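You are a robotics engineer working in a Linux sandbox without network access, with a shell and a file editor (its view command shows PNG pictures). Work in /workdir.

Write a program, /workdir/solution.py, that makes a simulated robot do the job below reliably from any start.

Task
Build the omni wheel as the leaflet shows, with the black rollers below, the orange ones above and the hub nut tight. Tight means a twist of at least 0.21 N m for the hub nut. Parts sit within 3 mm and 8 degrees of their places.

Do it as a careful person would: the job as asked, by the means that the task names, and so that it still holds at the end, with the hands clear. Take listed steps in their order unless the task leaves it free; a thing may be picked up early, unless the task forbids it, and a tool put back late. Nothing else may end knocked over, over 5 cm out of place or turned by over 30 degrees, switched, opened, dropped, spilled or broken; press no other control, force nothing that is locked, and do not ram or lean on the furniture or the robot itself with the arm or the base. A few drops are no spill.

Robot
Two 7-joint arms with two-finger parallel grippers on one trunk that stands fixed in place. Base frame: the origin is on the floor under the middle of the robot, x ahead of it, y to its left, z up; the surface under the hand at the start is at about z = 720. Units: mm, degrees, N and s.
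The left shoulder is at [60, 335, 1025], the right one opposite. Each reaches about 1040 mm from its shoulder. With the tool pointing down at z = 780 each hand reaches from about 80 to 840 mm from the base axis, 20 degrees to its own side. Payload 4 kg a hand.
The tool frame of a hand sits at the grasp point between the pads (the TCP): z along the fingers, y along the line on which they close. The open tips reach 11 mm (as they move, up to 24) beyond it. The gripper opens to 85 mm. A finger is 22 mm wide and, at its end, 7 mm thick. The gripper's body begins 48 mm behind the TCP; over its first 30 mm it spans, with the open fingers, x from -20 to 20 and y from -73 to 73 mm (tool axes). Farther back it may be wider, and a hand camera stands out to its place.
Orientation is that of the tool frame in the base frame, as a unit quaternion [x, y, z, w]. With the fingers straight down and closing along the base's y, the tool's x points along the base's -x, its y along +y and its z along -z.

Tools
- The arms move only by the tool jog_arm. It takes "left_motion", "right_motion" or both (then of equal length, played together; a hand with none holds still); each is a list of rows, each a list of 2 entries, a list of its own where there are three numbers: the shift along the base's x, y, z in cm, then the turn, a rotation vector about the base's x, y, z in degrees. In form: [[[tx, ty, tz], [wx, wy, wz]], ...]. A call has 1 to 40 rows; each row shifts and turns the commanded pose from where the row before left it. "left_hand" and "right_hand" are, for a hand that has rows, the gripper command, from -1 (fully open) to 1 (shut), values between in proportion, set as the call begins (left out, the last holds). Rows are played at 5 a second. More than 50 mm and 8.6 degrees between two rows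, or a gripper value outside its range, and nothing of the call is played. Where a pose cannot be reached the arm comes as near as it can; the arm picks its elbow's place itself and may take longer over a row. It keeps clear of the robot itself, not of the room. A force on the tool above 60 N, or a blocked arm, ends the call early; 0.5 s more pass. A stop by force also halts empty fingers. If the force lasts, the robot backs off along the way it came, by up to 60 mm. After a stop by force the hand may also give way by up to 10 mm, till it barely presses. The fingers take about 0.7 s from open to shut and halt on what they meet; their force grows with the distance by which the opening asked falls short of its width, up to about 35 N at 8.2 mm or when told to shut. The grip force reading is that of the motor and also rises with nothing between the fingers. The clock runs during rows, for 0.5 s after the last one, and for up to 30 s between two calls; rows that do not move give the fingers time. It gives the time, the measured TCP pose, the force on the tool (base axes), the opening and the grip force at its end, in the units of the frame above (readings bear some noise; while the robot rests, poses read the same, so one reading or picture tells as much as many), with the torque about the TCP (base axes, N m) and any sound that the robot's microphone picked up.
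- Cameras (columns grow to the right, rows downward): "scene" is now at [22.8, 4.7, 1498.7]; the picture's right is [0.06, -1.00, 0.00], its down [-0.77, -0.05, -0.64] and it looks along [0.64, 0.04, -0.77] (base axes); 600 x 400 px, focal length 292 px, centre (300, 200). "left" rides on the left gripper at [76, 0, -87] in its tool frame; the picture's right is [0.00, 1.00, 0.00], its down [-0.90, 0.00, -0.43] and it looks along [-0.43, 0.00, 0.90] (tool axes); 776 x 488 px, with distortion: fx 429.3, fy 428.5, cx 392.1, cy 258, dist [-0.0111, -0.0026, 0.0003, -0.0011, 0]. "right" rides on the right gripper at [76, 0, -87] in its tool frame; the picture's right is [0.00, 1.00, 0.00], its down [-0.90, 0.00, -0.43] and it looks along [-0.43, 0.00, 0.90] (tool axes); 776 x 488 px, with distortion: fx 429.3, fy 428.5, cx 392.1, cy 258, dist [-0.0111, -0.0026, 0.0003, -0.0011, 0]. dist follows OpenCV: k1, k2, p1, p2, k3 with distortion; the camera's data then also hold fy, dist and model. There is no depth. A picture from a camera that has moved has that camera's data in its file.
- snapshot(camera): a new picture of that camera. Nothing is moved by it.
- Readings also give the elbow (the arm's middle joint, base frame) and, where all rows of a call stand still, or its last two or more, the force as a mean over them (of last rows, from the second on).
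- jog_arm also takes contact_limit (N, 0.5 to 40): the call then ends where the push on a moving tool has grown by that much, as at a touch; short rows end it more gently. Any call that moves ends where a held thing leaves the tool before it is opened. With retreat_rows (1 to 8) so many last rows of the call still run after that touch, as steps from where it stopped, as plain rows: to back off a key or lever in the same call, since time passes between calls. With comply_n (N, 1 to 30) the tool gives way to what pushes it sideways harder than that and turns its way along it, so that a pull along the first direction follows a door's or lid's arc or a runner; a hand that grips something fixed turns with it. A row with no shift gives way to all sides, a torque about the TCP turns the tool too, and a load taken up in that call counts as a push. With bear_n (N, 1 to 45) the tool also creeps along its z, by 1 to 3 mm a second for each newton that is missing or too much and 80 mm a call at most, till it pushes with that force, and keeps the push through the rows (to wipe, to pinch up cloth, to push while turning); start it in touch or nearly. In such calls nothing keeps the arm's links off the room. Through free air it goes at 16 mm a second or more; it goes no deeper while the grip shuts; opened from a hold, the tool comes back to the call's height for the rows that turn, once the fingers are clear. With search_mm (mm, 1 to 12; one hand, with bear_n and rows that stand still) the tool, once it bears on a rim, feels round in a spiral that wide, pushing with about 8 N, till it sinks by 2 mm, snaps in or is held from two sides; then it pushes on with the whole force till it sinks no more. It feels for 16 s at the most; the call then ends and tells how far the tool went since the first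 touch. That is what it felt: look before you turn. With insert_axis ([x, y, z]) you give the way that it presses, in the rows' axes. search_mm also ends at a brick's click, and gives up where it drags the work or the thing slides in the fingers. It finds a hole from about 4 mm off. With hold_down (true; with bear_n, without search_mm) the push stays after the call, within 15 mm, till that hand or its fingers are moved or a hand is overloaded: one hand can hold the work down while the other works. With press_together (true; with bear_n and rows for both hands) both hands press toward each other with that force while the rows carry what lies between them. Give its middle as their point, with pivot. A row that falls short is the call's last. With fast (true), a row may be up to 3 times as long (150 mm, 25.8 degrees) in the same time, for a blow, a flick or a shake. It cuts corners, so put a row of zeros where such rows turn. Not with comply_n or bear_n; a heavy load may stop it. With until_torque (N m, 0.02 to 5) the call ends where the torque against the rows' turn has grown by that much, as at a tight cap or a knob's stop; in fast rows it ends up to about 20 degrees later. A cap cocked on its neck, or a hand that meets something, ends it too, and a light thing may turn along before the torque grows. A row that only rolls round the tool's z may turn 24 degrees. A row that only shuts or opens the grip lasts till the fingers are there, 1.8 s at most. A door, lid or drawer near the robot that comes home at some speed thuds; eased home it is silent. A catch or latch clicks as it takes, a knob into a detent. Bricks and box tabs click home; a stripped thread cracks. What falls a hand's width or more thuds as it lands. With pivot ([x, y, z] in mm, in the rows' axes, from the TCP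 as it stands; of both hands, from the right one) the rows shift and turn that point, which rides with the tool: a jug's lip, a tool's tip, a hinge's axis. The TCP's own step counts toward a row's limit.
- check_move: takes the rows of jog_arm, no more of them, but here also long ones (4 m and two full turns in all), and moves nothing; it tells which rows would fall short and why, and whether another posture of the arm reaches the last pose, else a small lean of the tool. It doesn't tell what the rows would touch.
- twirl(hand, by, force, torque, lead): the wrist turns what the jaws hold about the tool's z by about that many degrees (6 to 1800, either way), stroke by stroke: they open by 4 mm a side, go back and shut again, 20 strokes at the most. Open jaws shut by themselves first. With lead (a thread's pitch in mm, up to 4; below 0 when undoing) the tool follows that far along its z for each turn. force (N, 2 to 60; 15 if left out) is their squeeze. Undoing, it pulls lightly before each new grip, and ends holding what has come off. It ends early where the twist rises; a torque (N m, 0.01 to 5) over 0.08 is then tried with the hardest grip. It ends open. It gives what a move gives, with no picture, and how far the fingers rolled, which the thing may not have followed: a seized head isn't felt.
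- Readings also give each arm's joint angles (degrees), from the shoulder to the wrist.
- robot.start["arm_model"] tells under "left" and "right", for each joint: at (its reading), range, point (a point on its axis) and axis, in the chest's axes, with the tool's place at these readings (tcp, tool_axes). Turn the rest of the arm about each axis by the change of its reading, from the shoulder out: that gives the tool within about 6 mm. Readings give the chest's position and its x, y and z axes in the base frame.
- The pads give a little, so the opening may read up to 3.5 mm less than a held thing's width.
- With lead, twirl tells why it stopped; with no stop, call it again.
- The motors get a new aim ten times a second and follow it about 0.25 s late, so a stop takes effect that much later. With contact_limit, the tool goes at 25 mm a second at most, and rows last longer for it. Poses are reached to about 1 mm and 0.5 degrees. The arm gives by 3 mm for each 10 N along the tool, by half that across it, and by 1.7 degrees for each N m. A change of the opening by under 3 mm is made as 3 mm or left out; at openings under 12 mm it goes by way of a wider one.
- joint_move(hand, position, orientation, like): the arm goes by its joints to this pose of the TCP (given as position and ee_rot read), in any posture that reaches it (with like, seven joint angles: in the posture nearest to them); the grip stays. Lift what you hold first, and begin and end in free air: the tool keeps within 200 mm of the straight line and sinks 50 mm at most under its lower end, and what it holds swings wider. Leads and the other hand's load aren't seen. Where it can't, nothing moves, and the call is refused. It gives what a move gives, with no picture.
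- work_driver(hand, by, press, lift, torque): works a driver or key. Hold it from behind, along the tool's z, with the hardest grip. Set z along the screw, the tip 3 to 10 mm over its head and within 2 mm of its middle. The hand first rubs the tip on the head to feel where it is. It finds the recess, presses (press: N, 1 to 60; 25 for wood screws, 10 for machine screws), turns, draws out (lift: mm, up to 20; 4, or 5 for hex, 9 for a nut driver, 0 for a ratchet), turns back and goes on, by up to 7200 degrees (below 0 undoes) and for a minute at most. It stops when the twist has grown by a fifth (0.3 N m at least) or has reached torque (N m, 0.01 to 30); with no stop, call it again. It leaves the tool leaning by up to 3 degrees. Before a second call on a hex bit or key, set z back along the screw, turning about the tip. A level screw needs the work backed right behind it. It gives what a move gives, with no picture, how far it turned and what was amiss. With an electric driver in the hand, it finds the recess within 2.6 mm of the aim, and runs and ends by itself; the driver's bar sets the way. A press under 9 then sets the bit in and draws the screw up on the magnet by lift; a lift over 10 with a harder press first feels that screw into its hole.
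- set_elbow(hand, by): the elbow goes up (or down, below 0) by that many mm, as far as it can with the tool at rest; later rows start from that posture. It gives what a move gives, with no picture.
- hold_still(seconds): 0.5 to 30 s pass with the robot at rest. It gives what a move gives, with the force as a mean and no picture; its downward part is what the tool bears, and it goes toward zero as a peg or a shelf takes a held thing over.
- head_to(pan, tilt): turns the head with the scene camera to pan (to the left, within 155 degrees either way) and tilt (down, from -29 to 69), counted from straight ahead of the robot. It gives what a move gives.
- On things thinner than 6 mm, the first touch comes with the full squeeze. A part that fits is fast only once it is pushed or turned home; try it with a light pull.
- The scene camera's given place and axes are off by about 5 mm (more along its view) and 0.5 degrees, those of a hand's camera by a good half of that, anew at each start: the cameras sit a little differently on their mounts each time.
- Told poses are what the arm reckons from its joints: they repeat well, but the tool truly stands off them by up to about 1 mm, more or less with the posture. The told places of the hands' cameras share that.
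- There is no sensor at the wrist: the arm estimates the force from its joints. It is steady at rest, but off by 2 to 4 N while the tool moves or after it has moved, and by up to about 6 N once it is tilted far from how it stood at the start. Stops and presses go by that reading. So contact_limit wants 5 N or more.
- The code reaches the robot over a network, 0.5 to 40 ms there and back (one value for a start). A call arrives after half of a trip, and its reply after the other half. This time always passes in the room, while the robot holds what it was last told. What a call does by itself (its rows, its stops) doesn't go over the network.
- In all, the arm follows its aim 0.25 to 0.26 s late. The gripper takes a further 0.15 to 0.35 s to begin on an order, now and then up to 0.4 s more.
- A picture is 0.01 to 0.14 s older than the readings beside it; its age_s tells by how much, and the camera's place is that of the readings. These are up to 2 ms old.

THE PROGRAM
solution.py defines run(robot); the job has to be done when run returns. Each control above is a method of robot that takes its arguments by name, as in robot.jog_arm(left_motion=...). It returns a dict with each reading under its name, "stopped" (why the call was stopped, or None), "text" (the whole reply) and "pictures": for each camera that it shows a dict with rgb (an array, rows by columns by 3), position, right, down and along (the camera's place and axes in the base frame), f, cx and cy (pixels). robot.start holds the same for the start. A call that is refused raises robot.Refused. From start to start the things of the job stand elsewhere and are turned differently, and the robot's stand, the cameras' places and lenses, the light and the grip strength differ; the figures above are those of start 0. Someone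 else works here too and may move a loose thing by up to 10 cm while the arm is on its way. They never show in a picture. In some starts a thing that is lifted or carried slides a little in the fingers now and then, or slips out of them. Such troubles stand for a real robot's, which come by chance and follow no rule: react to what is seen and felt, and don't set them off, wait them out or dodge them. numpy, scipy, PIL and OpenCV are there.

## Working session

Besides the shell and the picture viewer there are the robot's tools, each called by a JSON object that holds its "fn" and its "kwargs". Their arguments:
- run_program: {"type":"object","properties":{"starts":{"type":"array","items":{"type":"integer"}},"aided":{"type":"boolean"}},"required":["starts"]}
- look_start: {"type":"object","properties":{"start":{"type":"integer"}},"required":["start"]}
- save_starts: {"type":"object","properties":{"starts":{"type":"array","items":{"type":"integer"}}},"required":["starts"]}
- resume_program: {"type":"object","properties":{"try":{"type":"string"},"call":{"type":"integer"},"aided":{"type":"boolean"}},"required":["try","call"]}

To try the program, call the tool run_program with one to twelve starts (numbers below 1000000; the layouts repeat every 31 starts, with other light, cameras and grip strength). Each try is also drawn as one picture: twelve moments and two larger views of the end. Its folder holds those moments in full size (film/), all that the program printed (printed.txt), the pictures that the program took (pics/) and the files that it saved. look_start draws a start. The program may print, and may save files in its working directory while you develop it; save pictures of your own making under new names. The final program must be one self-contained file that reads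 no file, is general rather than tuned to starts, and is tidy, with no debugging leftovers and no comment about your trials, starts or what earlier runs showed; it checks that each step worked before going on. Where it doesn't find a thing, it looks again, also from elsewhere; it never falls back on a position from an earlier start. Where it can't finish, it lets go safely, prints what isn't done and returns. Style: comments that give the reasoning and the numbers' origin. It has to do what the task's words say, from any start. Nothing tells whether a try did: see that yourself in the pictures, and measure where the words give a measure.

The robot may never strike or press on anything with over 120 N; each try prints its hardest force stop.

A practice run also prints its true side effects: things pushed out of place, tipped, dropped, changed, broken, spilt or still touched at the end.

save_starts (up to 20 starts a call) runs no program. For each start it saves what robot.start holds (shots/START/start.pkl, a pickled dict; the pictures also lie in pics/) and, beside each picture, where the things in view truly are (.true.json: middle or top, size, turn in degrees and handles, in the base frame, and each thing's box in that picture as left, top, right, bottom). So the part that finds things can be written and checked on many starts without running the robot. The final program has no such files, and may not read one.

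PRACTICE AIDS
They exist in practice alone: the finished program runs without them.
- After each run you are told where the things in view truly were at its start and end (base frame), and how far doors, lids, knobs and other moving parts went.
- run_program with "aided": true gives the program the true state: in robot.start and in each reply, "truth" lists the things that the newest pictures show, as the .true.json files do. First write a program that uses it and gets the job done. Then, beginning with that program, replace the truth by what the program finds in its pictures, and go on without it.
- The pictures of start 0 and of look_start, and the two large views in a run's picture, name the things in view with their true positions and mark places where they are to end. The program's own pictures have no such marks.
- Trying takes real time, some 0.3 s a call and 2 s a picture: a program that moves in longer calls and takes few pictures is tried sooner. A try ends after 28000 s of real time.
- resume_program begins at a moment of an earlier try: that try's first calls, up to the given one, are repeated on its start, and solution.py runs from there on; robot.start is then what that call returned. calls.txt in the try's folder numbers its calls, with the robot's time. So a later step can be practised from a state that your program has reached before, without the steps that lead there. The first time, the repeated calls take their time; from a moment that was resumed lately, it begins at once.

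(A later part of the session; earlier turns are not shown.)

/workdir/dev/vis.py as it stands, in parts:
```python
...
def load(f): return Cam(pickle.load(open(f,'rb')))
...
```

```bash
cd /workdir && sed -n 330,600p src/p6_job.py; cat src/p9_debug.py; cat build.py res.sh
```

```text
        for place in sorted(self.bench.free_places(load.kind, self.wheel), key=remoteness)[:24:2]:
            for by in range(-180, 180, 45):
                frame = shift(*place) @ turn("z", azimuth((arm.aim @ load.frame)[:, 0]) + by)
                tool = frame @ inv(load.frame)
                cost = arm.strain(tool) + self.bench.crowding(tool, arm.opening + SPARE, self.wheel)
                options.append((cost + remoteness(place) + abs(by) / 400, frame, tool))
        cost, frame, tool = min(options, key=lambda option: option[0])
        log("put down", cost, six(frame))  # DEBUG
        self.carry(arm, up(10, tool))
        arm.lower(tool[2, 3] - 0.5)
        arm.release(6)
        self.bench.add(Thing(load.kind, frame))
        self.withdraw(arm)

    def fetch(self, plan):
        """Picks up a part; one that lies awkwardly is only moved to a better place, and False returned."""
        needed = self.pick_plan(plan.arm, plan.thing, plan.grip).cost
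        if needed > AWKWARD and (other := self.easiest_pick(plan.thing)).cost < needed - 1:
            self.pick(other)
            self.put_down(other.arm)
            return False
        self.pick(plan)
        return True

    def in_the_way(self):
        return [thing for thing in self.bench.loose
                if self.wheel.distance(thing.place) < FREE + thing.kind.radius and not self.on_stud(thing)]

    def on_stud(self, thing):
        return thing.kind is self.wheel.next_kind is HUB_NUT and self.wheel.distance(thing.place) < 3

    # ------------------------------------------------------------ rollers

    def over_block(self, angle):
        """Two of the lower slots have a block of the jig right where the outer finger comes down."""
        return angle % 180 == 90

    def plan_roller(self, kind):
        """Matches the rollers to the empty slots so that all can be reached; returns the next move."""
        wheel, rollers, pitch = self.wheel, self.bench.all_of(kind), PITCHES[kind][0]
        picks = {(arm, thing): cheapest(self.pick_plan(arm, thing, grasp(kind, pitch, side)) for side in (0, 180))
                 for arm, thing in product(self.arms, rollers)}
        table = []
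        for angle in wheel.empty_slots:
            # The hand leans outward, so that the inner finger passes the shaft.
            slot = wheel.slot(angle) @ turn("x", 4 if wheel.stack else 7 if self.over_block(angle) else 9)
            table.append([cheapest(
                replace(pick, goal=goal, slot=angle, cost=pick.cost + 0.2 * arm.parked
                        + arm.strain(up(LOW, wheel.frame @ goal @ pick.grip.tool)))
                for arm in self.arms for pick in [picks[arm, thing]] for goal in (slot, slot @ turn("z", 180)))
                for thing in rollers])
        rows, columns = linear_sum_assignment([[min(plan.cost, 20) for plan in plans] for plans in table])
        return min((table[i][j] for i, j in zip(rows, columns)),
                   key=lambda plan: (plan.cost > AWKWARD, plan.arm.parked, plan.cost))

    def fit_roller(self, kind):
        plan, wheel = self.plan_roller(kind), self.wheel
        if not self.fetch(plan):
            return
        arm, count = plan.arm, wheel.count
        # The pins are led into the slots as far as the fingers can go; they drop the last 3 mm.
        depth = -0.3 if self.over_block(plan.slot) else 1.0
        self.carry(arm, up(16, wheel.frame @ plan.goal @ plan.grip.tool))
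        for _ in range(4):
            target = self.aim_at(arm, plan.goal)
            arm.line_up(up(9.5, target))
            short = arm.lower(target[2, 3] - depth)
            log("lowered", short, arm.tool[:3, 3] - target[:3, 3], arm.read("wrist_force"))  # DEBUG
            if short < 1.7:
                break
            arm.move(up(16, target), pace=10)
        else:
            raise Trouble(f"the {kind.name} does not go into its slot", wheel.frame[:3, 3])
        arm.release(4)
        self.withdraw(arm)
        view = self.look_at(apply(wheel.frame, plan.goal[:3, 3] * [0.3, 0.3, 1]), 215, [arm], slant=33)
        wheel.register([view])
        wheel.check_slots([view])
        show(view, [placed(roller.bodies, wheel.frame) for roller in wheel.rollers.values()], "slots", wheel.bodies)  # DEBUG
        if wheel.count != count + 1:
            raise Trouble(f"the {kind.name}s are not all seen in their slots", wheel.frame[:3, 3])

    # ------------------------------------------------------------ parts on the shaft

    def plan_stacking(self, kind):
        """The grip, and which of the hexagon's six turns, that suit an arm at both ends of the way."""
        thing, plans = self.bench.all_of(kind)[0], []
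        for arm, pitch, side in product(self.arms, PITCHES[kind], sides(kind)):
            pick = self.pick_plan(arm, thing, grasp(kind, pitch, side))
            roll = arm.posture(thing.frame @ pick.grip.tool)[3]
            for yaw in range(0, 360, 60):
                tool = up(CLEAR, self.wheel.frame @ turn("z", yaw) @ pick.grip.tool)
                cost = arm.strain(tool) + abs(arm.posture(tool)[3] - roll) / 500 + 0.1 * PITCHES[kind].index(pitch)
                plans.append(replace(pick, cost=pick.cost + cost, goal=turn("z", yaw)))
        return cheapest(plans)

    def fit_plate(self, kind):
        """Threads a plate or the collar over the stud and onto the hexagon, and leads it down to its seat."""
        plan, wheel = self.plan_stacking(kind), self.wheel
        if not self.fetch(plan):
            return
        arm, goal, stud = plan.arm, up(SHAFT_TOP, plan.goal), STUD_TOP - SHAFT_TOP
        self.carry(arm, up(stud + 10, wheel.frame @ goal @ plan.grip.tool))
        target = self.aim_at(arm, goal)
        arm.move(up(stud + 4, target))
        if arm.lower(target[2, 3] + 2, pace=2.5) > 2.5:
            raise Trouble(f"the {kind.name} does not pass the stud", wheel.frame[:3, 3])
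        for _ in range(6):
            target = self.aim_at(arm, goal)
            arm.line_up(up(1.5, target))
            short = arm.lower(target[2, 3] - 5, pace=0.7)
            log("entered", short, arm.tool[:3, 3] - target[:3, 3], arm.read("wrist_force"))  # DEBUG
            if short < 2:
                break
            arm.move(up(2, target), pace=5)
        else:
            raise Trouble(f"the {kind.name} does not go onto the hexagon", wheel.frame[:3, 3])
        floor = target[2, 3] - SHAFT_TOP + SEATS[kind] - 0.7  # a light touch, as the arm gives
        if arm.lower(floor, pace=2) > 2.2 and arm.lower(floor, limit=12) > 2.2:
            raise Trouble(f"the {kind.name} does not go down to its seat", wheel.frame[:3, 3])
        log("lowered", arm.tool[2, 3] - floor, arm.read("wrist_force"))  # DEBUG
        arm.release(6)
        self.withdraw(arm)
        seat = wheel.frame @ shift(z=SEATS[kind])
        view = self.look_at(seat[:3, 3], 215, [arm], slant=40)
        wheel.register([view], placed(kind.parts, seat))
        if not wheel.take_on(wheel.on_shaft([view], kind, [SEATS[kind]])):
            raise Trouble(f"the {kind.name} is not seen on its seat", wheel.frame[:3, 3])

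    def fit_nut(self, kind):
        plan = self.plan_stacking(kind)
        arm, goal = plan.arm, up(STUD_TOP, plan.goal)
        if self.on_stud(plan.thing):
            self.travel(arm, plan.thing.frame @ plan.grip.tool, opening=kind.width + 2 * SPARE)
            self.bench.forget(plan.thing)
        elif self.fetch(plan):
            self.carry(arm, up(10, self.wheel.frame @ goal @ plan.grip.tool))
            arm.move(up(3, self.aim_at(arm, goal)), pace=5)
            target = self.aim_at(arm, goal)
            arm.line_up(up(1.5, target), 0.2)
            # It sinks 2 mm onto the stud's tip, and the arm gives as much before it stops.
            short = arm.lower(target[2, 3] - 6, pace=0.7, limit=5)
            log("nut on", short, arm.tool[:3, 3] - target[:3, 3], arm.read("wrist_force"))  # DEBUG
            checkpoint(self)  # DEBUG
        else:
            return
        self.tighten(arm)

    def tighten(self, arm):
        """Runs the nut down two turns at a time, until the twist is there twice running with no gap left."""
        wheel, seat, grip = self.wheel, SEATS[HUB_NUT], grasp(HUB_NUT, 0)
        gap, torque, stops = STUD_TOP - seat, TWIST, 0
        for _ in range(10):
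            risen = arm.twirl(min(720, 200 + 360 * max(gap, 0) / PITCH), torque)
            stops = stops + 1 if risen else 0
            if gap < 0.3 and not risen:  # weak fingers slip before the twist is there
                torque = max(torque - 0.03, 0.24)
            view = arm.look()
            wheel.measure(view, placed(HUB_NUT.parts, wheel.frame @ shift(z=seat + gap / 2)))
            nut = wheel.on_shaft([view], HUB_NUT, np.arange(seat, STUD_TOP, 3))
            gap = wheel.gap(nut)
            log("twirl", risen, "gap", gap)  # DEBUG
            if nut.share < 0.45:
                raise Trouble("the hub nut is not seen on the stud", wheel.frame[:3, 3])
            if stops >= 2 and wheel.take_on(nut):
                return self.withdraw(arm)
            # Twirling lets the hand wander and lean a little.
            arm.move(shift(*nut.place) @ turn("z", lean_and_yaw(arm.aim)[1]) @ grip.tool, pace=5)
            if stops >= 2 and gap > 1.5:
                arm.twirl(-1440, 0.45)
                if arm.opening < HUB_NUT.width + 3:
                    arm.load = Thing(HUB_NUT, inv(grip.tool))
                raise Trouble("the hub nut binds before it is down", wheel.frame[:3, 3])
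        raise Trouble("the hub nut does not get tight", wheel.frame[:3, 3])

    # ------------------------------------------------------------ the whole

    def put_right(self):
        """After trouble, frees the hands and looks at what it has left behind."""
        for arm in self.arms:
            if arm.load:
                self.put_down(arm)
            if arm.astray:
                with suppress(Trouble):  # after a failed move the first one need not end exactly
                    self.withdraw(arm, 200)
                if arm.tool[2, 3] > self.bench.level + 200:
                    arm.go_home()
        if self.wheel:
            if any(self.wheel.distance(place) < 110 for place in self.doubts):
                self.take_stock()
            if not self.done:
                self.search(self.doubts[::-1])
        self.doubts = []

    def step(self):
        self.put_right()
        if not self.wheel:
            self.prepare()
        if self.done:
            return
        self.find_next()
        if things := self.in_the_way():
            plan = cheapest(map(self.easiest_pick, things))
            self.pick(plan)
            self.doubts.append(self.wheel.frame[:3, 3])  # it may have disturbed or hidden something
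            self.put_down(plan.arm)
        else:
            kind = self.wheel.next_kind
            (self.fit_roller if kind in ROLLERS else self.fit_nut if kind is HUB_NUT else self.fit_plate)(kind)

    @property
    def done(self):
        return self.wheel is not None and self.wheel.next_kind is None

    def work(self):
        most = 0
        while not self.done and self.stuck < 14:
            checkpoint(self)  # DEBUG
            try:
                self.step()
            except Trouble as trouble:
                print(f"Trying again: {trouble}.")
                log("TROUBLE", trouble)  # DEBUG
                if trouble.place is not None:
                    self.doubts.append(trouble.place)
            count = self.wheel.count if self.wheel else 0
            self.stuck, most = (0, count) if count > most else (self.stuck + 1, most)

    def let_go(self):
        """Leaves both hands empty and away from the work."""
        for arm in self.arms:
            with suppress(Trouble):
                if arm.load:
                    self.put_down(arm)
            with suppress(Trouble):
                if arm.load:  # it did not get to a free place: set the part on what is below
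                    arm.lower(self.bench.level)
                    arm.release(6)
                self.park(arm)

    def report(self):
        if self.done:
            return "The wheel is built and its hub nut is tight."
        if not self.wheel:
            return "Not done: the kit was not found, so nothing is built."
        return f"Not done: {self.wheel.count} of 16 parts are in; next would be the {self.wheel.next_kind.name}."


def run(robot):
    job = Job(robot)
    try:
        job.work()
    finally:
        job.let_go()
        print(job.report())


# DEBUG helpers
np.set_printoptions(suppress=True, linewidth=200, precision=2)
COUNT = [0, 0]
def six(T): return np.r_[T[:3, 3], Rotation.from_matrix(T[:3, :3]).as_rotvec(degrees=True)]
def log(*a):
    with open("log.txt", "a") as f: print(f"[{COUNT[1]}]", *[round(float(x), 2) if isinstance(x, (float, np.floating)) else x for x in a], file=f)
def trace(arm, control, arguments, reply):
    COUNT[1] += 1
    with open("trace.txt", "a") as f:
        m = arguments.get(arm.side + "_motion")
        extra = {k: v for k, v in arguments.items() if not k.endswith("_motion")}
        print(COUNT[1], arm.side[0], control, len(m) if m else "", extra, "t", reply.get("time"), arm.read("position"), "F", arm.read("wrist_force"), "M", arm.read("moment"),
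              "o", arm.opening, "ff", arm.read("finger_force"), "J", arm.read("joint angles").round().astype(int), "model", np.round(arm.posture(arm.tool)).astype(int), "E", arm.read("elbow").round().astype(int), (reply.get("stopped") or "")[:90],
              reply.get("fingers rolled", ""), {k: v for k, v in reply.items() if "sound" in k or "hear" in k} or "", file=f)
def show(v, groups, label, screens=()):
    import pickle
    COUNT[0] += 1
    name = f"v{COUNT[1]:03d}_{label}" + ("" if label not in ("notice", "located") else str(COUNT[0]))
    uvs = [v.project(v.visible_edges(g, [s for s in screens if not any(s[0] is b[0] and np.allclose(s[1], b[1], atol=2) for b in g)])[0]) for g in groups]
    im = v.rgb.astype(float); im = (255 * np.clip(im / np.percentile(im, 99.5), 0, 1) ** .75).astype(np.uint8)
    im = cv2.resize(im, None, fx=2, fy=2, interpolation=cv2.INTER_CUBIC)
    for uv, col in zip(uvs, [(255, 0, 0), (255, 255, 0), (0, 255, 255), (255, 0, 255)] * 9):
        for p in (uv + .5) * 2 - .5: cv2.circle(im, (int(round(p[0])), int(round(p[1]))), 1, col, -1)
    cv2.putText(im, name, (4, 18), 0, 0.6, (255, 255, 0), 1)
    cv2.imwrite(name + ".jpg", im[:, :, ::-1], [cv2.IMWRITE_JPEG_QUALITY, 80])
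    ok, png = cv2.imencode(".png", v.rgb)
    pickle.dump(dict(png=png, frame=v.frame, focal=v.focal, centre=v.centre, dist=v.dist, tool=v.tool, opening=v.opening,
                     groups=[[f for s, f in g] for g in groups]), open(name + ".pkl", "wb"))
KINDS = {k.name: k for k in (*PITCHES, BASE_PLATE)}
def pack(v):
    if isinstance(v, Thing): return ("THING", v.kind.name, v.frame, v.share)
    if isinstance(v, (Wheel, Bench)): return ("OBJ", type(v).__name__, pack(vars(v)), 0)
    if isinstance(v, list): return [pack(x) for x in v]
    if isinstance(v, dict): return {k: pack(x) for k, x in v.items()}
    return v
def unpack(v):
    if isinstance(v, tuple) and len(v) == 4 and isinstance(v[0], str):
        if v[0] == "THING": return Thing(KINDS[v[1]], v[2], v[3])
        if v[0] == "OBJ":
            o = object.__new__(globals()[v[1]]); vars(o).update(unpack(v[2])); return o
    if isinstance(v, list): return [unpack(x) for x in v]
    if isinstance(v, dict): return {k: unpack(x) for k, x in v.items()}
    return v
def checkpoint(job):
    import pickle
    d = dict(job={k: pack(v) for k, v in vars(job).items() if k not in ("robot", "arms")},
             arms=[{k: pack(v) for k, v in vars(a).items() if k not in ("robot", "readings")} for a in job.arms],
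             readings={k: v for k, v in job.arms[0].readings.items() if k not in ("pictures", "truth")})
    pickle.dump(d, open(f"state{COUNT[1]}.pkl", "wb"))
def restore(robot, run, call):
    import pickle, glob
    d = pickle.load(open(glob.glob(f"/workdir/runs/{run}*/state{call}.pkl")[0], "rb"))
    job = Job.__new__(Job); job.robot = robot; job.arms = []
    vars(job).update({k: unpack(v) for k, v in d["job"].items()})
    readings = dict(d["readings"]); readings.update(robot.start)
    for a in d["arms"]:
        arm = Arm.__new__(Arm); arm.robot, arm.readings = robot, readings
        vars(arm).update({k: unpack(v) for k, v in a.items()}); job.arms.append(arm)
    COUNT[1] = call
    return job
import sys,glob,re
final='final' in sys.argv
parts=[open(f).read() for f in sorted(glob.glob('/workdir/src/p*.py')) if not (final and 'debug' in f)]
s=''.join(parts)
if final: s=''.join(l for l in s.splitlines(True) if '# DEBUG' not in l)
for a in sys.argv[1:]:
    if a.endswith('.py'): s+='\n\n'+open(a).read()
open('/workdir/solution.py','w').write(s); compile(s,'solution.py','exec'); print(len(s.splitlines()),'lines')
#!/bin/bash
# res.sh RUN CALL [extra python lines file]
cd /workdir
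printf 'def run(robot):\n    job = restore(robot, "%s", %s)\n    %s\n' "$1" "$2" "${3:-job.work()}" > dev/resume.py
python3 build.py dev/resume.py
```

```bash
cd /workdir && sed -n 150,230p runs/018_start1/log.txt; echo; sed -n 118,126p runs/018_start1/trace.txt; echo; tail -32 runs/018_start1/trace.txt | cut -c1-330
```

```text
[225] wheel [592.72 -11.27 740.22  -0.26  -0.07   0.16] 0.68
[225]    slot 0 [-0.2   0.32  0.1   0.    0.85 -1.06] 0.81 0.97
[225]    slot 60 [-0.44  0.12  0.04 -0.    1.47 -0.79] 0.72 0.96
[225]    slot 120 [ 0.17 -0.22  0.05 -0.    0.24 -1.47] 0.75 0.97
[225]    slot 180 [-0.01  0.17  0.06 -0.   -0.12  0.13] 0.68 0.96
[225]    slot 240 [ 0.41 -0.3   0.04 -0.   -0.89 -0.07] 0.88 0.96
[225]    slot 300 [-0.54  0.08  0.04 -0.    1.81 -0.96] 0.75 0.96
[225] pick cover plate right 0.03 [ 697.81 -191.52  739.96   -0.05   -0.03    0.06] None
[227] seen [ 697.77 -190.47  740.43   -0.23   -0.2     0.08] 0.81
[230] gripped 28.1 [ 0.26  0.2  -0.83  0.2   0.02  0.24]
[230] carry [1.07 0.07 0.07]
[232] held [ 0.02  0.12  0.24 -0.04 -0.16 -0.03] 0.85
[232] wheel [592.78 -11.   740.16  -0.09  -0.05   0.12] 0.76
[235] held [-0.02  0.   -0.01  0.04  0.07 -0.02] 0.84
[235] wheel [592.81 -10.55 740.17   0.24  -0.     0.17] 0.75
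[243] entered -0.52 [-0.15  0.24 -5.52] [-0.9 -1.5  0.5]
[244] lowered 0.78 [-0.2  0.2  2.2]
[248] wheel [593.03 -10.94 740.16  -0.16  -0.23   0.22] 0.77
[248]    shaft cover plate [-0.1   0.2  40.   -0.17 -0.14 -0.02] 0.87 0.98
[248] pick thrust collar left 0.02 [712.15  39.33 739.7   -0.    -0.    59.55] None
[251] seen [712.11  38.64 739.31   0.02   0.01   0.57] 0.81
[254] gripped 30.8 [-0.17 -0.37 -0.82  0.03 -0.05 -0.14]
[254] carry [1.06 0.06 0.06]
[256] held [-0.42 -0.3   0.56 -0.05 -0.07  0.28] 0.78
[256] wheel [591.97  -9.73 739.08   0.11   0.     0.1 ] 0.85
[259] held [ 0.09  0.05 -0.09 -0.12  0.02  0.23] 0.76
[259] wheel [591.89  -9.8  739.38   0.04  -0.05   0.1 ] 0.87
[265] entered 2.59 [ 0.26 -0.18 -2.41] [-1.8  2.9  3.9]
[267] held [-0.12  0.11  0.02 -0.24 -0.12 -4.36] 0.81
[267] wheel [591.87  -9.82 739.31   0.07   0.03   0.11] 0.86
[269] entered 0.18 [ 0.19 -0.13 -4.82] [-0.1  1.2  0.9]
[270] lowered 1.38 [-0.5  1.4  2.9]
[274] wheel [592.6   -9.53 739.35   0.08  -0.22   0.21] 0.84
[274]    shaft thrust collar [ 0.22 -0.04 56.38 -0.27  0.26 -0.45] 0.91 0.84
[274] pick hub nut right 1.24 [712.52 -59.25 739.77   0.02  -0.01   0.  ] None
[277] seen [713.82 -58.98 739.63  -1.85  -1.69  -0.  ] 0.71
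[280] gripped 31.6 [-0.46 -0.06 -0.24  0.17 -0.15 -0.21]
[280] carry [3.07 1.21 1.13]
[282] held [ 0.9  -0.76 -1.39  0.01  0.07 -0.  ] 0.79
[282] wheel [593.12 -10.87 740.05  -0.28  -0.29   0.16] 0.76
[284] held [ 0.06 -0.06 -0.12 -0.04  0.07  0.  ] 0.74
[284] wheel [593.26 -11.19 740.16  -0.38  -0.01   0.13] 0.78
[295] nut on 2.76 [ 0.98 -0.37 -3.24] [-0.9 -1.7  1.5]
[297] wheel [591.29  -9.12 740.35   0.26   0.11  -0.59] 0.75
[297]    shaft hub nut [ 0.25 -0.08 70.28  0.24  0.31  0.  ] 0.75 0.92
[297] twirl False gap 5.28
[300] wheel [591.37  -9.   740.25   0.25  -0.08  -0.44] 0.8
[300]    shaft hub nut [ 0.22 -0.09 67.77  0.45  0.05 -0.  ] 0.74 0.92
[300] twirl False gap 2.77
[303] wheel [591.92  -9.05 740.32   0.24  -0.18  -0.73] 0.79
[303]    shaft hub nut [ 0.08 -0.18 65.19  0.22  0.05  0.  ] 0.83 0.99
[303] twirl False gap 0.19
[306] wheel [591.11  -8.87 740.18   0.25   0.18   0.77] 0.79
[306]    shaft hub nut [ 0.21 -0.09 65.08  0.45  0.47 -0.  ] 0.75 0.94
[306] twirl True gap 0.08
[309] wheel [591.71  -9.2  740.49   0.15   0.09   0.46] 0.79
[309]    shaft hub nut [ 0.18 -0.07 65.09  0.29  0.3  -0.  ] 0.78 0.94
[309] twirl True gap 0.09

118 l jog_arm 22 {'contact_limit': 7} t 239.2 [592.7  -9.8 792.9] F [ 0.6 -0.4  0.9] M [-0.03 -0.02  0.16] o 28.1 ff 36.7 J [ 52  59  36  67 153 -59 -49] model [623  26  59 -98] E [ 287   48 1240]   
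119 l jog_arm 1 {'left_hand': 0.16705882352941182} t 240.6 [592.7  -9.9 792.9] F [ 0.8 -0.4  2. ] M [-0.06  0.    0.17] o 36.0 ff 0.0 J [ 52  59  36  67 153 -59 -49] model [623  26  59 -98] E [ 287   48 1240]   
120 l jog_arm 7 {} t 242.5 [592.3  -9.3 856.4] F [-0.5  0.9 -1.1] M [-0.24 -0.13 -0.01] o 36.0 ff 0.1 J [ 52  54  37  64 156 -66 -50] model [ 631   24   66 -100] E [ 275   63 1269]   
121 l jog_arm 6 {'left_hand': -1.0} t 245.0 [572.4 -19.7 867.7] F [-0.6  0.4  0.9] M [-0.17 -0.07  0.11] o 85.2 ff 0.0 J [ 63  53  46  71 154 -61 -52] model [611  32  64 -91] E [ 222   31 1273]   
122 l snapshot  {'camera': 'left'} t None [572.4 -19.7 867.7] F [-0.6  0.4  0.9] M [-0.17 -0.07  0.11] o 85.2 ff 0.0 J [ 63  53  46  71 154 -61 -52] model [611  32  64 -91] E [ 222   31 1273]   
123 l jog_arm 28 {'left_hand': 0.3294117647058824} t 252.0 [ 514.8 -126.9  856.8] F [-0.8  1.8 -0.4] M [-0.67 -0.18 -0.08] o 28.1 ff 0.1 J [  92   90  110   86   92  -79 -176] model [555  59  50  87] E [  58  -91 1017]   
124 l jog_arm 9 {} t 255.1 [ 516.3 -125.8  969.7] F [-1.   1.1  0.4] M [-0.56 -0.23 -0.07] o 28.1 ff 0.2 J [  88   84  123   78   94  -92 -176] model [585  49  60  72] E [  91  -88 1066]   
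125 l joint_move  {'hand': 'left', 'position': [503.9, 204.4, 988.2], 'orientation': [-0.001, 1.0, 0.0, 0.001], 'like': [-22.8, 40.8, -70.1, 86.1, 38.6, 80.1, 130.6]} t 273.9 [503.8 204.5 988.1] F [0.6 1.  2. ] M [-0.15  0.    0.18] o 28.1 ff 0.1 J [-23  40 -69  86  38  79 131] model [ 536   14   70 -151] E [ 303  442 1350]   
126 l jog_arm 33 {'left_hand': 0.3294117647058824} t 281.1 [ 509.4 -257.3  799.1] F [ 0.1  1.7 -0.7] M [-0.58 -0.15  0.01] o 28.1 ff 0.1 J [ 64  63  -2  56  41  52 -88] model [654  55  58  93] E [ 233   -4 1214]   

280 r jog_arm 1 {'right_hand': 0.9929411764705882} t 564.6 [713.3 -58.4 768. ] F [ 0.  -0.5  0.4] M [-0.03  0.05  0.09] o 31.6 ff 37.2 J [ 17  74 -30  32  33  78 107] model [707 -18  76 111] E [ 449 -219 1141]   
281 r jog_arm 14 {} t 567.9 [592.7 -10.  851.1] F [-0.6 -0.9 -0.8] M [0.13 0.11 0.03] o 31.6 ff 36.8 J [ 17  57 -35  60  30  71  92] model [639 -16  69 100] E [ 398 -236 1258]   
282 r snapshot  {'camera': 'right'} t None [592.7 -10.  851.1] F [-0.6 -0.9 -0.8] M [0.13 0.11 0.03] o 31.6 ff 36.8 J [ 17  57 -35  60  30  71  92] model [639 -16  69 100] E [ 398 -236 1258]   
283 r jog_arm 4 {} t 569.9 [593.  -10.  846.4] F [-0.5 -1.2 -1.1] M [ 0.14  0.01 -0.05] o 31.6 ff 36.5 J [ 17  57 -35  60  31  71  92] model [638 -16  68  99] E [ 398 -235 1256]   
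284 r snapshot  {'camera': 'right'} t None [593.  -10.  846.4] F [-0.5 -1.2 -1.1] M [ 0.14  0.01 -0.05] o 31.6 ff 36.5 J [ 17  57 -35  60  31  71  92] model [638 -16  68  99] E [ 398 -235 1256]   
285 r jog_arm 4 {} t 571.9 [592.8 -10.3 845. ] F [-1.2 -1.2 -0.5] M [ 0.14 -0.12 -0.06] o 31.6 ff 37.0 J [ 17  57 -34  60  31  71  92] model [638 -16  68  99] E [ 399 -234 1256]   
286 r jog_arm 2 {} t 572.8 [592.8 -10.3 845. ] F [-1.4 -1.  -0.1] M [ 0.19 -0.21 -0.15] o 31.6 ff 36.9 J [ 16  57 -35  60  30  71  92] model [638 -16  68 100] E [ 399 -236 1256]   
287 r jog_arm 2 {} t 573.7 [593.  -10.3 845.1] F [-1.5 -1.  -0.2] M [ 0.28 -0.23 -0.07] o 31.6 ff 36.4 J [ 17  57 -34  60  31  71  92] model [639 -16  68  99] E [ 398 -234 1256]   
288 r jog_arm 2 {} t 574.6 [592.8 -10.8 844.8] F [-1.8 -1.5 -1.2] M [ 0.23 -0.15 -0.11] o 31.6 ff 36.6 J [ 17  57 -35  61  31  70  92] model [636 -16  68 100] E [ 398 -236 1257]   
289 r jog_arm 2 {} t 575.5 [593.1 -10.6 844.6] F [-1.9 -1.6 -0.5] M [ 0.27 -0.17 -0.12] o 31.6 ff 36.9 J [ 17  57 -35  61  31  70  92] model [636 -16  67  99] E [ 398 -236 1257]   
290 r jog_arm 2 {} t 576.4 [593.1 -10.6 844.7] F [-2.1 -1.6 -0.5] M [ 0.26 -0.19 -0.12] o 31.6 ff 37.0 J [ 17  57 -35  61  31  70  92] model [636 -16  67  99] E [ 398 -236 1257]   
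291 r jog_arm 2 {} t 577.3 [592.6  -9.4 845.4] F [-1.7 -1.6 -0.5] M [ 0.3  -0.13 -0.11] o 31.6 ff 37.1 J [ 17  57 -35  61  31  70  92] model [637 -16  68  99] E [ 398 -235 1257]   
292 r jog_arm 2 {} t 578.2 [592.6  -9.4 845.2] F [-1.7 -1.8 -0.7] M [ 0.31 -0.15 -0.07] o 31.6 ff 36.7 J [ 17  57 -35  60  30  71  92] model [639 -16  68 100] E [ 399 -234 1254]   
293 r jog_arm 2 {} t 579.1 [593.  -10.8 845.1] F [-1.8 -1.5 -0.1] M [ 0.24 -0.19 -0.08] o 31.6 ff 36.9 J [ 17  57 -35  61  31  70  92] model [636 -16  68 100] E [ 398 -236 1257]   
294 r jog_arm 2 {} t 580.0 [592.6  -9.8 844.8] F [-1.4 -1.8  0. ] M [ 0.31 -0.11 -0.09] o 31.6 ff 36.9 J [ 17  57 -35  61  31  70  92] model [636 -16  67  99] E [ 398 -235 1257]   
295 r jog_arm 11 {'contact_limit': 5} t 583.1 [593.6 -10.5 840.3] F [-0.9 -1.7  1.5] M [ 0.16 -0.29 -0.05] o 31.6 ff 36.8 J [ 17  57 -34  61  31  70  92] model [636 -16  67  99] E [ 399 -235 1255] stopped in row 11 (right hand): the force on the tool changed by as much as was asked; the  
296 r twirl  {'hand': 'right', 'by': 720, 'force': 15, 'torque': 0.3, 'lead': 1.25} t 634.5 [591.6  -9.4 838.9] F [-1.  -0.7  0.9] M [ 0.04 -0.11 -0.1 ] o 47.5 ff 0.0 J [ 35  52   9  63  -8  65 -66] model [634 -16  66 -81] E [ 338 -144 1280]  720.0 
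297 r snapshot  {'camera': 'right'} t None [591.6  -9.4 838.9] F [-1.  -0.7  0.9] M [ 0.04 -0.11 -0.1 ] o 47.5 ff 0.0 J [ 35  52   9  63  -8  65 -66] model [634 -16  66 -81] E [ 338 -144 1280]   
298 r jog_arm 4 {} t 636.5 [591.6  -9.4 838.9] F [-0.8 -1.2  1.1] M [ 0.04 -0.03 -0.09] o 47.5 ff 0.0 J [ 35  53   9  62  -8  65 -66] model [634 -16  67 -81] E [ 337 -142 1279]   
299 r twirl  {'hand': 'right', 'by': 720, 'force': 15, 'torque': 0.3, 'lead': 1.25} t 698.6 [592.2  -9.4 837.5] F [-0.7 -1.1  0.8] M [ 0.08 -0.04  0.14] o 47.5 ff 0.0 J [ 36  53  10  61  -8  67 -67] model [639 -17  68 -82] E [ 338 -137 1275]  720.0 
300 r snapshot  {'camera': 'right'} t None [592.2  -9.4 837.5] F [-0.7 -1.1  0.8] M [ 0.08 -0.04  0.14] o 47.5 ff 0.0 J [ 36  53  10  61  -8  67 -67] model [639 -17  68 -82] E [ 338 -137 1275]   
301 r jog_arm 4 {} t 700.5 [591.7  -9.4 836.3] F [-0.7 -1.3  0.6] M [0.13 0.07 0.18] o 47.5 ff 0.0 J [ 36  53  10  62  -8  65 -67] model [635 -16  67 -82] E [ 337 -139 1277]   
302 r twirl  {'hand': 'right', 'by': 720, 'force': 15, 'torque': 0.3, 'lead': 1.25} t 761.7 [592.   -9.4 834.8] F [-1.4 -0.8  0. ] M [ 0.03 -0.16  0.01] o 47.5 ff 0.0 J [ 36  53  10  63  -9  65 -67] model [634 -16  66 -82] E [ 337 -139 1278]  720.0 
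303 r snapshot  {'camera': 'right'} t None [592.   -9.4 834.8] F [-1.4 -0.8  0. ] M [ 0.03 -0.16  0.01] o 47.5 ff 0.0 J [ 36  53  10  63  -9  65 -67] model [634 -16  66 -82] E [ 337 -139 1278]   
304 r jog_arm 4 {} t 763.6 [591.5  -9.4 833.9] F [-1.6 -0.7  0.6] M [-0.04 -0.17 -0.04] o 47.2 ff 0.1 J [ 36  53  10  63  -9  65 -67] model [634 -16  66 -82] E [ 337 -139 1277]   
305 r twirl  {'hand': 'right', 'by': np.float64(253.62939717792324), 'force': 15, 'torque': 0.3, 'lead': 1.25} t 776.1 [591.7  -9.5 834.1] F [ 0.5 -1.5 -0.3] M [0.21 0.01 0.08] o 47.2 ff 0.1 J [ 37  53  13  63 -12  65 -79] model [634 -16  66 -96] E [ 333 -132 1276] the twist at the wrist rose to the torque asked for 2.0 
306 r snapshot  {'camera': 'right'} t None [591.7  -9.5 834.1] F [ 0.5 -1.5 -0.3] M [0.21 0.01 0.08] o 47.2 ff 0.1 J [ 37  53  13  63 -12  65 -79] model [634 -16  66 -96] E [ 333 -132 1276]   
307 r jog_arm 4 {} t 778.0 [591.6  -8.7 833.2] F [ 0.  -1.8  0. ] M [ 0.28 -0.07  0.1 ] o 47.2 ff 0.1 J [ 37  53  13  63 -12  65 -79] model [634 -16  66 -96] E [ 333 -131 1275]   
308 r twirl  {'hand': 'right', 'by': np.float64(223.80510013074309), 'force': 15, 'torque': 0.3, 'lead': 1.25} t 790.8 [591.6  -8.7 833.7] F [ 0.1 -0.2  0. ] M [-0.02  0.24 -0.06] o 47.5 ff 0.0 J [ 38  53  15  63 -13  65 -84] model [ 634  -16   66 -102] E [ 332 -128 1275] the twist at the wrist rose to the torque asked for 2.0 
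309 r snapshot  {'camera': 'right'} t None [591.6  -8.7 833.7] F [ 0.1 -0.2  0. ] M [-0.02  0.24 -0.06] o 47.5 ff 0.0 J [ 38  53  15  63 -13  65 -84] model [ 634  -16   66 -102] E [ 332 -128 1275]   
310 r jog_arm 5 {} t 793.0 [591.9  -8.7 855.4] F [-0.9 -0.1  0. ] M [-0.1  -0.08  0.06] o 47.5 ff 0.2 J [ 38  52  15  61 -13  68 -85] model [ 638  -16   69 -102] E [ 327 -132 1283]   
311 r jog_arm 23 {} t 798.2 [ 329.2 -500.9  939.6] F [-0.5 -1.  -0.9] M [-0.04 -0.05  0.05] o 47.5 ff 0.0 J [-75  16 -52 117  15  54 105] model [388 -15  54 104] E [  81 -439 1431]   
```

```bash
cd /workdir && ls runs/018_start1 | grep -v '^v[0-9]\|^state' ; cat runs/018_start1/printed.txt; grep -v 'slot \|wheel\|carry' runs/018_start4/log.txt | cut -c1-130
```

```text
calls.txt
film
film.png
log.txt
pics
printed.txt
solution.py
trace.txt
Trying again: the left arm does not reach [ 510. -136.  799.] (too far).
The wheel is built and its hub nut is tight.
[3] mount [-0.89 -0.74 -0.25] 0.98
[6] mount [-1.79 -2.79  1.59] 0.93
[8] loose 16 mat [ 517.26 -216.4 ] [836.96 394.05]
[8] pick black roller right 0.59 [564.96 215.12 749.48   0.    -0.01   0.01] 210
[10] seen [565.4  214.76 750.05   0.    -0.02  -0.25] 0.69
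[13] gripped 18.4 [ 0.46 -0.42  0.14 -0.04  0.22 -0.03]
[15] held [ 0.29 -0.13 -0.46  0.   -1.4  -0.26] 0.77
[18] lowered -0.41 [-0.09  0.07 -1.41] [ 3.  -1.   1.6]
[22] pick black roller right 0.82 [637.02 215.15 749.51  -0.     0.01   0.11] 330
[24] seen [637.12 215.01 749.61   0.    -0.02   0.91] 0.74
[27] gripped 18.7 [-0.9  -0.39  0.76  0.03 -0.24  0.2 ]
[29] held [ 0.64 -0.01  0.26 -0.   -1.2  -0.39] 0.81
[31] lowered 0.54 [ 0.38  0.67 -0.46] [ 1.  -2.3  3. ]
[35] pick black roller right 2.07 [565.11 275.12 749.65   0.    -0.01  -0.13] 90
[37] seen [565.06 274.77 749.83  -0.    -0.01   1.07] 0.72
[40] gripped 18.4 [-0.26  0.25 -1.07 -0.1  -0.24  0.09]
[42] held [ 0.3   0.38 -3.08  0.01  2.99 -0.05] 0.63
[44] lowered 0.81 [0.06 0.06 1.11] [-0.5 -0.4  1.2]
[48] pick black roller left 2.15 [637.15 275.03 749.76  -0.     0.02  -0.04] 150
[51] seen [640.01 273.36 748.62  -0.02   6.04  -1.82] 0.0
[51] TROUBLE the black roller is no longer where it was
[53] pick black roller left 1.18 [609.3  272.12 748.52   0.     0.01   8.44] 30
[55] seen [609.21 272.12 748.8    0.    -0.01  10.08] 0.62
[58] gripped 18.7 [ 0.32  0.77 -0.25  0.23  0.11 -0.39]
[60] held [ 0.49  0.24  0.72  0.01 -1.28 -0.39] 0.76
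[65] lowered -0.34 [ 0.68 -0.09 -1.34] [ 2.6 -0.1  2.6]
[69] pick black roller left 2.99 [564.53 335.39 748.43  -0.     0.01  -0.07] 150
[71] seen [565.12 335.02 749.15   0.     0.02  -0.48] 0.77
[74] gripped 18.7 [ 0.39  0.03 -0.26  0.16  0.23 -0.07]
[76] held [-0.07 -0.16  0.07 -0.    1.34  0.66] 0.73
[84] lowered 0.0 [-0.02  0.01 -1.  ] [ 0.4 -0.6  1.4]
[88] pick black roller left 0.3 [636.72 335.38 748.28  -0.    -0.02   0.03] None
[90] seen [636.98 335.23 749.88  -0.01   0.61   2.07] 0.61
[93] gripped 36.0 [ 0.45 -0.09 -0.43 -0.1   0.07  0.03]
[93] put down 0.67 [557.11 163.83 748.23   0.     0.     2.15]
[97] pick black roller right 0.68 [557.11 163.83 748.23   0.     0.     2.15] 270
[100] seen [557.84 163.64 749.26   0.    -0.02   0.72] 0.65
[103] gripped 18.4 [ 0.42 -0.53 -0.95  0.1  -0.13  0.16]
[105] held [ 0.63  0.12  0.47  0.   -1.31 -0.41] 0.75
[110] lowered 0.82 [0.59 0.08 1.12] [ 1.  -2.   1.9]
[114] pick middle plate left 0.04 [747.11 270.09 738.5    0.01  -0.11   0.01] None
[117] seen [747.52 270.01 739.58  -0.02  -0.    -0.05] 0.73
[120] gripped 28.1 [-0.56  0.47  0.34  0.   -0.07 -0.02]
[122] held [ 0.11  0.11  0.22  0.09  0.09 -0.03] 0.68
[125] held [-0.03  0.01 -0.02  0.09  0.05  0.01] 0.69
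[130] entered 0.25 [-0.08 -0.03 -4.75] [ 0.7  0.6 -0.3]
[131] lowered 0.75 [-0.3  0.4 -1.9]
[135]    shaft middle plate [-0.15 -0.12 14.75 -0.23  0.04 -0.47] 0.77 0.92
[135] pick orange roller left 0.02 [637.52 -96.18 749.99   0.    -0.01  -0.04] 0
[137] seen [637.07 -95.3  750.56  -0.    -0.01  -0.14] 0.72
[140] gripped 18.7 [-0.34  0.21  0.71  0.05 -0.13 -0.01]
[142] held [-0.23  0.39 -0.49  0.   -0.81  0.13] 0.73
[147] lowered 0.43 [ 0.37  0.12 -0.57] [1.2 0.4 1.2]
[151] pick orange roller left 0.04 [565.56 -96.03 749.75   0.    -0.01  -0.07] 180
[153] seen [565.17 -94.74 750.72  -0.    -0.97  -0.4 ] 0.64
[156] gripped 18.4 [ 0.14 -0.29 -1.06 -0.28 -0.14  0.11]
[158] held [ 0.17  0.04 -0.91  0.    0.05  0.35] 0.66
[161] lowered 0.05 [-0.12  0.13 -0.95] [ 0.9 -0.4  0.6]
[165] pick orange roller left 0.15 [ 637.47 -156.13  749.97   -0.     -0.01    0.03] 300
[167] seen [ 636.89 -155.64  750.65   -0.     -0.04   -0.11] 0.75
[170] gripped 18.7 [-0.02 -0.43 -0.18  0.27 -0.26 -0.38]
[172] held [ 0.16 -0.2  -1.08 -0.01  0.88  0.18] 0.79
[175] lowered -0.47 [ 0.45  0.06 -1.47] [-0.6  0.  -0.3]
[179] pick orange roller left 0.19 [ 565.41 -155.98  749.73   -0.      0.     -0.13] 120
[181] seen [ 564.93 -155.44  750.31   -0.      0.01   -0.27] 0.72
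[184] gripped 18.7 [-0.05  0.09  0.13  0.05  0.25  0.1 ]
[186] held [-0.03 -0.41  0.21 -0.    0.36  0.11] 0.71
[190] lowered 0.03 [ 0.14  0.19 -0.97] [1.  1.8 1.7]
[194] pick orange roller left 0.62 [636.69 -33.04 748.2   -0.    -0.02  -0.54] 60
[196] seen [636.96 -35.53 749.55  -0.01  -0.02  -0.17] 0.69
[199] gripped 18.4 [-0.19 -0.02  0.31 -0.    0.09  0.19]
[201] held [ 0.21  0.33  0.38  0.    0.12 -0.13] 0.69
[209] lowered -0.24 [ 0.47  0.53 -1.24] [ 1.6  1.5 -1.2]
[213] pick orange roller right 0.47 [564.67 -34.16 748.32  -0.     0.01  -0.84] 240
[216] seen [565.34 -35.55 749.46  -0.     0.    -0.2 ] 0.75
[219] gripped 18.7 [ 0.1   0.57 -1.03  0.01  0.11  0.16]
[221] held [ 0.34  0.14  0.34  0.   -0.03 -0.53] 0.77
[225] lowered 0.24 [-0.09  0.15 -0.76] [ 0.4 -0.6  1.7]
[229] pick cover plate right 0.39 [747.69 -91.51 738.48  -0.1   -0.01  -0.13] None
[232] seen [747.84 -90.33 739.52  -0.04  -0.22   0.05] 0.88
[235] gripped 27.5 [ 0.21  0.72 -0.63 -0.09 -0.12 -0.28]
[237] held [ 0.09 -0.   -0.01  0.11 -0.04 -0.3 ] 0.9
[240] held [ 0.02  0.01 -0.03  0.01 -0.   -0.01] 0.92
[245] entered -1.46 [-0.03 -0.27 -6.46] [ 0.8 -0.3 -0.4]
[246] lowered 1.04 [ 0.8 -0.7  1. ]
[250]    shaft cover plate [-0.03  0.11 39.98 -0.06 -0.29 -0.32] 0.89 0.97
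[250] pick thrust collar left 0.02 [762.13 137.69 738.12   0.     0.     2.12] None
[253] seen [761.75 137.94 739.04   0.     0.02  57.41] 0.83
[256] gripped 30.8 [ 0.76  1.02 -1.46 -0.06  0.15  0.3 ]
[258] held [ 0.81  0.34 -2.63 -0.08  0.05  3.88] 0.76
[261] held [-0.2  -0.07 -0.78 -0.03  0.07  1.01] 0.85
[264] entered -0.69 [ 0.16 -0.43 -5.69] [ 1.1  3.1 -0.5]
[265] lowered 0.31 [1.1 2.9 1.1]
[269]    shaft thrust collar [ 0.15 -0.1  56.35  0.39 -0.08 -0.73] 0.96 0.84
[269] pick hub nut left 0.0 [761.77  41.89 738.74  -0.01  -0.02  -0.  ] None
[271] seen [761.87  41.9  739.29  -0.01   0.01  -0.  ] 0.77
[274] gripped 32.0 [-0.62 -0.3   0.87 -0.04 -0.17  0.23]
[274] put down 0.74 [572.11  13.83 738.63   0.     0.    45.17]
[278] pick hub nut left 0.01 [572.11  13.83 738.63   0.     0.    45.17] None
[280] seen [571.48  12.65 738.69  -0.03   0.    -0.  ] 0.66
[283] gripped 32.0 [-0.04 -0.41 -0.08  0.11  0.09 -0.18]
[285] held [-0.38 -0.09 -0.37 -0.14  0.02 -0.  ] 0.65
[287] held [-0.19 -0.05 -0.25 -0.1   0.08  0.  ] 0.62
[292] nut on 3.41 [-0.93 -0.92 -2.59] [-1.5  0.7  1.1]
[294]    shaft hub nut [-0.27 -0.26 70.12  0.13 -0.23  0.  ] 0.76 0.89
[294] twirl False gap 5.12
[297]    shaft hub nut [-0.13 -0.29 67.81 -0.24 -0.33 -0.  ] 0.77 0.91
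[297] twirl False gap 2.81
[300]    shaft hub nut [-0.18 -0.25 65.3  -0.2  -0.2   0.  ] 0.88 0.95
[300] twirl False gap 0.3
[303]    shaft hub nut [ 0.01 -0.27 65.32  0.05  0.3   0.  ] 0.78 0.93
[303] twirl True gap 0.32
[306]    shaft hub nut [ 0.11 -0.28 65.21  0.03 -0.04  0.  ] 0.85 0.93
[306] twirl True gap 0.21
```

```bash
cd /workdir && sed -n 72,112p runs/018_start1/trace.txt | sed -e 's/F \[.*\] o/ o/' | cut -c1-220; python3 - <<'E'
import pickle
d=pickle.load(open('/workdir/shots/1/start.pkl','rb'))
for j in d['arm_model']['left']['joints'] if 'joints' in d['arm_model']['left'] else d['arm_model']['left'].items(): print(j)
E
```

```text
72 r snapshot  {'camera': 'right'} t None [597.1 -23.7 871.1]  o 85.2 ff 0.1 J [ 18  57 -28  52  21  79 -40] model [662 -12  78 -36] E [ 395 -226 1257]   
73 r jog_arm 20 {} t 148.3 [ 330.1 -500.3  939.2]  o 85.2 ff 0.0 J [-86  24 -70 116  26  58  93] model [387 -15  54 104] E [  61 -493 1413]   
74 l jog_arm 22 {'left_hand': 0.3294117647058824} t 154.2 [509.  116.2 798.8]  o 28.8 ff 0.0 J [ 61  41  34 125   7  -8 -47] model [358 107  35 137] E [ 201   88 1339]   
75 l snapshot  {'camera': 'left'} t None [509.  116.2 798.8]  o 28.8 ff 0.0 J [ 61  41  34 125   7  -8 -47] model [358 107  35 137] E [ 201   88 1339]   
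76 l jog_arm 4 {} t 155.8 [508.6 114.4 790.1]  o 28.8 ff 0.1 J [ 61  43  33 125   7  -9 -47] model [358 109  36 140] E [ 205   81 1332]   
77 l jog_arm 8 {'contact_limit': 7} t 157.9 [509.2 114.5 770. ]  o 28.8 ff 0.0 J [ 60  46  32 125   6 -12 -48] model [357 114  37 145] E [ 216   68 1315]   
78 l jog_arm 1 {'left_hand': 0.9929411764705882} t 159.3 [508.7 114.2 770.3]  o 18.4 ff 36.6 J [ 61  46  33 126   5 -13 -48] model [356 115  37 146] E [ 214   66 1314]   
79 l jog_arm 32 {} t 166.2 [557.   15.9 790.7]  o 18.4 ff 37.2 J [-15  76 -69  79  40  53  79] model [ 567  -26   48 -125] E [ 451  443 1133]   
80 l snapshot  {'camera': 'left'} t None [557.   15.9 790.7]  o 18.4 ff 37.2 J [-15  76 -69  79  40  53  79] model [ 567  -26   48 -125] E [ 451  443 1133]   
81 l jog_arm 5 {} t 168.0 [556.8  15.9 784.2]  o 18.4 ff 36.8 J [-14  75 -67  80  41  51  77] model [ 562  -25   46 -123] E [ 450  436 1142]   
82 l jog_arm 2 {} t 168.9 [556.8  15.9 784.1]  o 18.4 ff 37.1 J [-14  75 -67  80  41  51  77] model [ 562  -25   46 -123] E [ 450  436 1142]   
83 l jog_arm 2 {} t 169.8 [556.7  15.9 784.1]  o 18.4 ff 36.6 J [-14  75 -67  80  41  51  77] model [ 562  -25   46 -123] E [ 450  436 1142]   
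84 l jog_arm 2 {} t 170.7 [556.8  15.9 784.2]  o 18.4 ff 37.1 J [-14  75 -67  80  41  51  77] model [ 562  -25   46 -122] E [ 450  436 1142]   
85 l jog_arm 2 {} t 171.6 [556.9  15.9 784.1]  o 18.4 ff 36.7 J [-14  74 -67  80  41  51  76] model [ 563  -24   46 -121] E [ 450  434 1143]   
86 l jog_arm 9 {'contact_limit': 7} t 173.9 [557.2  15.5 774.5]  o 18.4 ff 36.7 J [-13  75 -66  80  41  50  77] model [ 563  -24   45 -122] E [ 452  433 1137]   
87 l jog_arm 1 {'left_hand': 0.4423529411764706} t 175.0 [557.3  15.7 773.9]  o 24.0 ff 0.1 J [-13  75 -66  80  41  50  77] model [ 564  -24   45 -122] E [ 452  433 1137]   
88 l jog_arm 8 {} t 177.1 [557.1  15.2 855.8]  o 24.0 ff 0.0 J [-14  68 -70  78  36  57  76] model [ 571  -22   53 -116] E [ 435  433 1185]   
89 l jog_arm 10 {'left_hand': -1.0} t 180.4 [579.4  -6.  868.5]  o 85.2 ff 0.0 J [ 16  60 -51  59  48  80  61] model [641  20  72 -74] E [ 411  238 1238]   
90 l snapshot  {'camera': 'left'} t None [579.4  -6.  868.5]  o 85.2 ff 0.0 J [ 16  60 -51  59  48  80  61] model [641  20  72 -74] E [ 411  238 1238]   
91 l jog_arm 25 {'left_hand': 0.3294117647058824} t 187.5 [581.6 115.1 798.7]  o 28.8 ff 0.1 J [  60   48   42  114   79  -11 -118] model [419  99  31 121] E [ 225   64 1306]   
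92 l snapshot  {'camera': 'left'} t None [581.6 115.1 798.7]  o 28.8 ff 0.1 J [  60   48   42  114   79  -11 -118] model [419  99  31 121] E [ 225   64 1306]   
93 l jog_arm 4 {} t 189.1 [580.9 114.  789.5]  o 28.8 ff 0.0 J [  61   50   44  114   74  -14 -114] model [417 102  31 124] E [ 224   50 1293]   
94 l jog_arm 8 {'contact_limit': 7} t 191.2 [581.1 114.2 769. ]  o 28.8 ff 0.0 J [  62   54   47  114   67  -17 -109] model [416 107  31 129] E [ 226   29 1268]   
95 l jog_arm 1 {'left_hand': 0.9929411764705882} t 192.5 [581.1 114.2 769. ]  o 18.4 ff 36.7 J [  62   54   47  114   67  -17 -109] model [416 107  31 129] E [ 226   29 1268]   
96 l jog_arm 26 {} t 198.3 [626.6  16.9 789.2]  o 18.4 ff 36.8 J [ 28  53  20  88 107 -46 -84] model [540 -33  26 -70] E [ 362  179 1275]   
97 l snapshot  {'camera': 'left'} t None [626.6  16.9 789.2]  o 18.4 ff 36.8 J [ 28  53  20  88 107 -46 -84] model [540 -33  26 -70] E [ 362  179 1275]   
98 l jog_arm 5 {} t 200.2 [626.4  16.3 782.7]  o 18.4 ff 36.4 J [ 28  54  21  87 108 -46 -86] model [541 -31  26 -68] E [ 363  174 1271]   
99 l jog_arm 2 {} t 201.1 [626.2  16.3 782.5]  o 18.4 ff 37.1 J [ 28  54  21  87 108 -46 -86] model [541 -31  26 -68] E [ 363  174 1271]   
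100 l jog_arm 9 {'contact_limit': 7} t 203.4 [626.3  15.9 771.8]  o 18.4 ff 36.1 J [ 28  55  20  87 107 -45 -84] model [541 -32  25 -70] E [ 368  173 1265]   
101 l jog_arm 1 {'left_hand': 0.4423529411764706} t 204.3 [626.3  15.9 771.7]  o 24.0 ff 0.0 J [ 28  55  20  87 107 -45 -84] model [541 -32  25 -70] E [ 368  173 1265]   
102 l jog_arm 8 {} t 206.4 [625.8  16.1 855.4]  o 24.0 ff 0.0 J [ 30  47  25  86 115 -51 -95] model [548 -23  33 -58] E [ 331  178 1309]   
103 l jog_arm 14 {'left_hand': -1.0} t 210.5 [600.6  -6.2 867.8]  o 85.2 ff 0.2 J [  48   59   40   51  151  -81 -108] model [672  19  79 -48] E [ 309   65 1237]   
104 l snapshot  {'camera': 'left'} t None [600.6  -6.2 867.8]  o 85.2 ff 0.2 J [  48   59   40   51  151  -81 -108] model [672  19  79 -48] E [ 309   65 1237]   
105 l jog_arm 15 {'left_hand': 0.12235294117647066} t 215.4 [696.6 172.1 806.9]  o 37.6 ff 0.1 J [ 31  59  34  63 153 -60 -31] model [ 633   25   59 -119] E [ 371  147 1241]   
106 l snapshot  {'camera': 'left'} t None [696.6 172.1 806.9]  o 37.6 ff 0.1 J [ 31  59  34  63 153 -60 -31] model [ 633   25   59 -119] E [ 371  147 1241]   
107 l jog_arm 4 {} t 217.5 [697.2 170.8 797.2]  o 37.6 ff 0.1 J [ 31  59  34  63 153 -58 -30] model [ 632   25   58 -119] E [ 374  146 1236]   
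108 l jog_arm 8 {'contact_limit': 7} t 219.6 [697.2 170.7 776.4]  o 37.6 ff 0.0 J [ 31  61  33  64 152 -56 -30] model [ 630   26   56 -118] E [ 379  143 1226]   
109 l jog_arm 1 {'left_hand': 0.9929411764705882} t 220.7 [697.3 170.6 777.5]  o 28.1 ff 36.2 J [ 31  61  33  64 152 -56 -30] model [ 630   26   56 -118] E [ 379  143 1226]   
110 l jog_arm 18 {} t 224.8 [591.   -8.3 860.8]  o 28.1 ff 36.8 J [ 52  54  37  64 156 -66 -50] model [ 631   24   67 -101] E [ 273   64 1272]   
111 l snapshot  {'camera': 'left'} t None [591.   -8.3 860.8]  o 28.1 ff 36.8 J [ 52  54  37  64 156 -66 -50] model [ 631   24   67 -101] E [ 273   64 1272]   
112 l jog_arm 4 {} t 227.0 [591.9  -9.  855.1]  o 28.1 ff 37.3 J [ 53  54  37  65 156 -64 -50] model [ 627   25   65 -100] E [ 273   63 1271]   
('at', [-22.78, 40.79, -70.09, 86.09, 38.58, 80.12, 130.57])
('range', [[-175.0, 175.0], [-126.0, 126.0], [-175.0, 175.0], [2.0, 145.0], [-175.0, 175.0], [-117.0, 117.0], [-175.0, 175.0]])
('point', [[60.0, 330.0, -128.4], [57.9, 335.0, 0.0], [182.2, 394.0, 159.3], [305.6, 443.5, 322.5], [435.9, 283.8, 290.9], [503.7, 204.5, 272.8], [503.7, 204.2, 105.4]])
('axis', [[0.0, 0.0, -1.0], [-0.3871, 0.922, 0.0], [0.6024, 0.2529, 0.7571], [0.5245, 0.5896, -0.6142], [0.6414, -0.7481, -0.1704], [0.7592, 0.6508, 0.0003], [0.001, -0.0007, -1.0]])
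('slides', [False, False, False, False, False, False, False])
('tcp', [503.9, 204.1, -36.7])
('tool_axes', [[-1.0, -0.0007, -0.001], [-0.0007, 1.0, -0.0007], [0.001, -0.0007, -1.0]])
```

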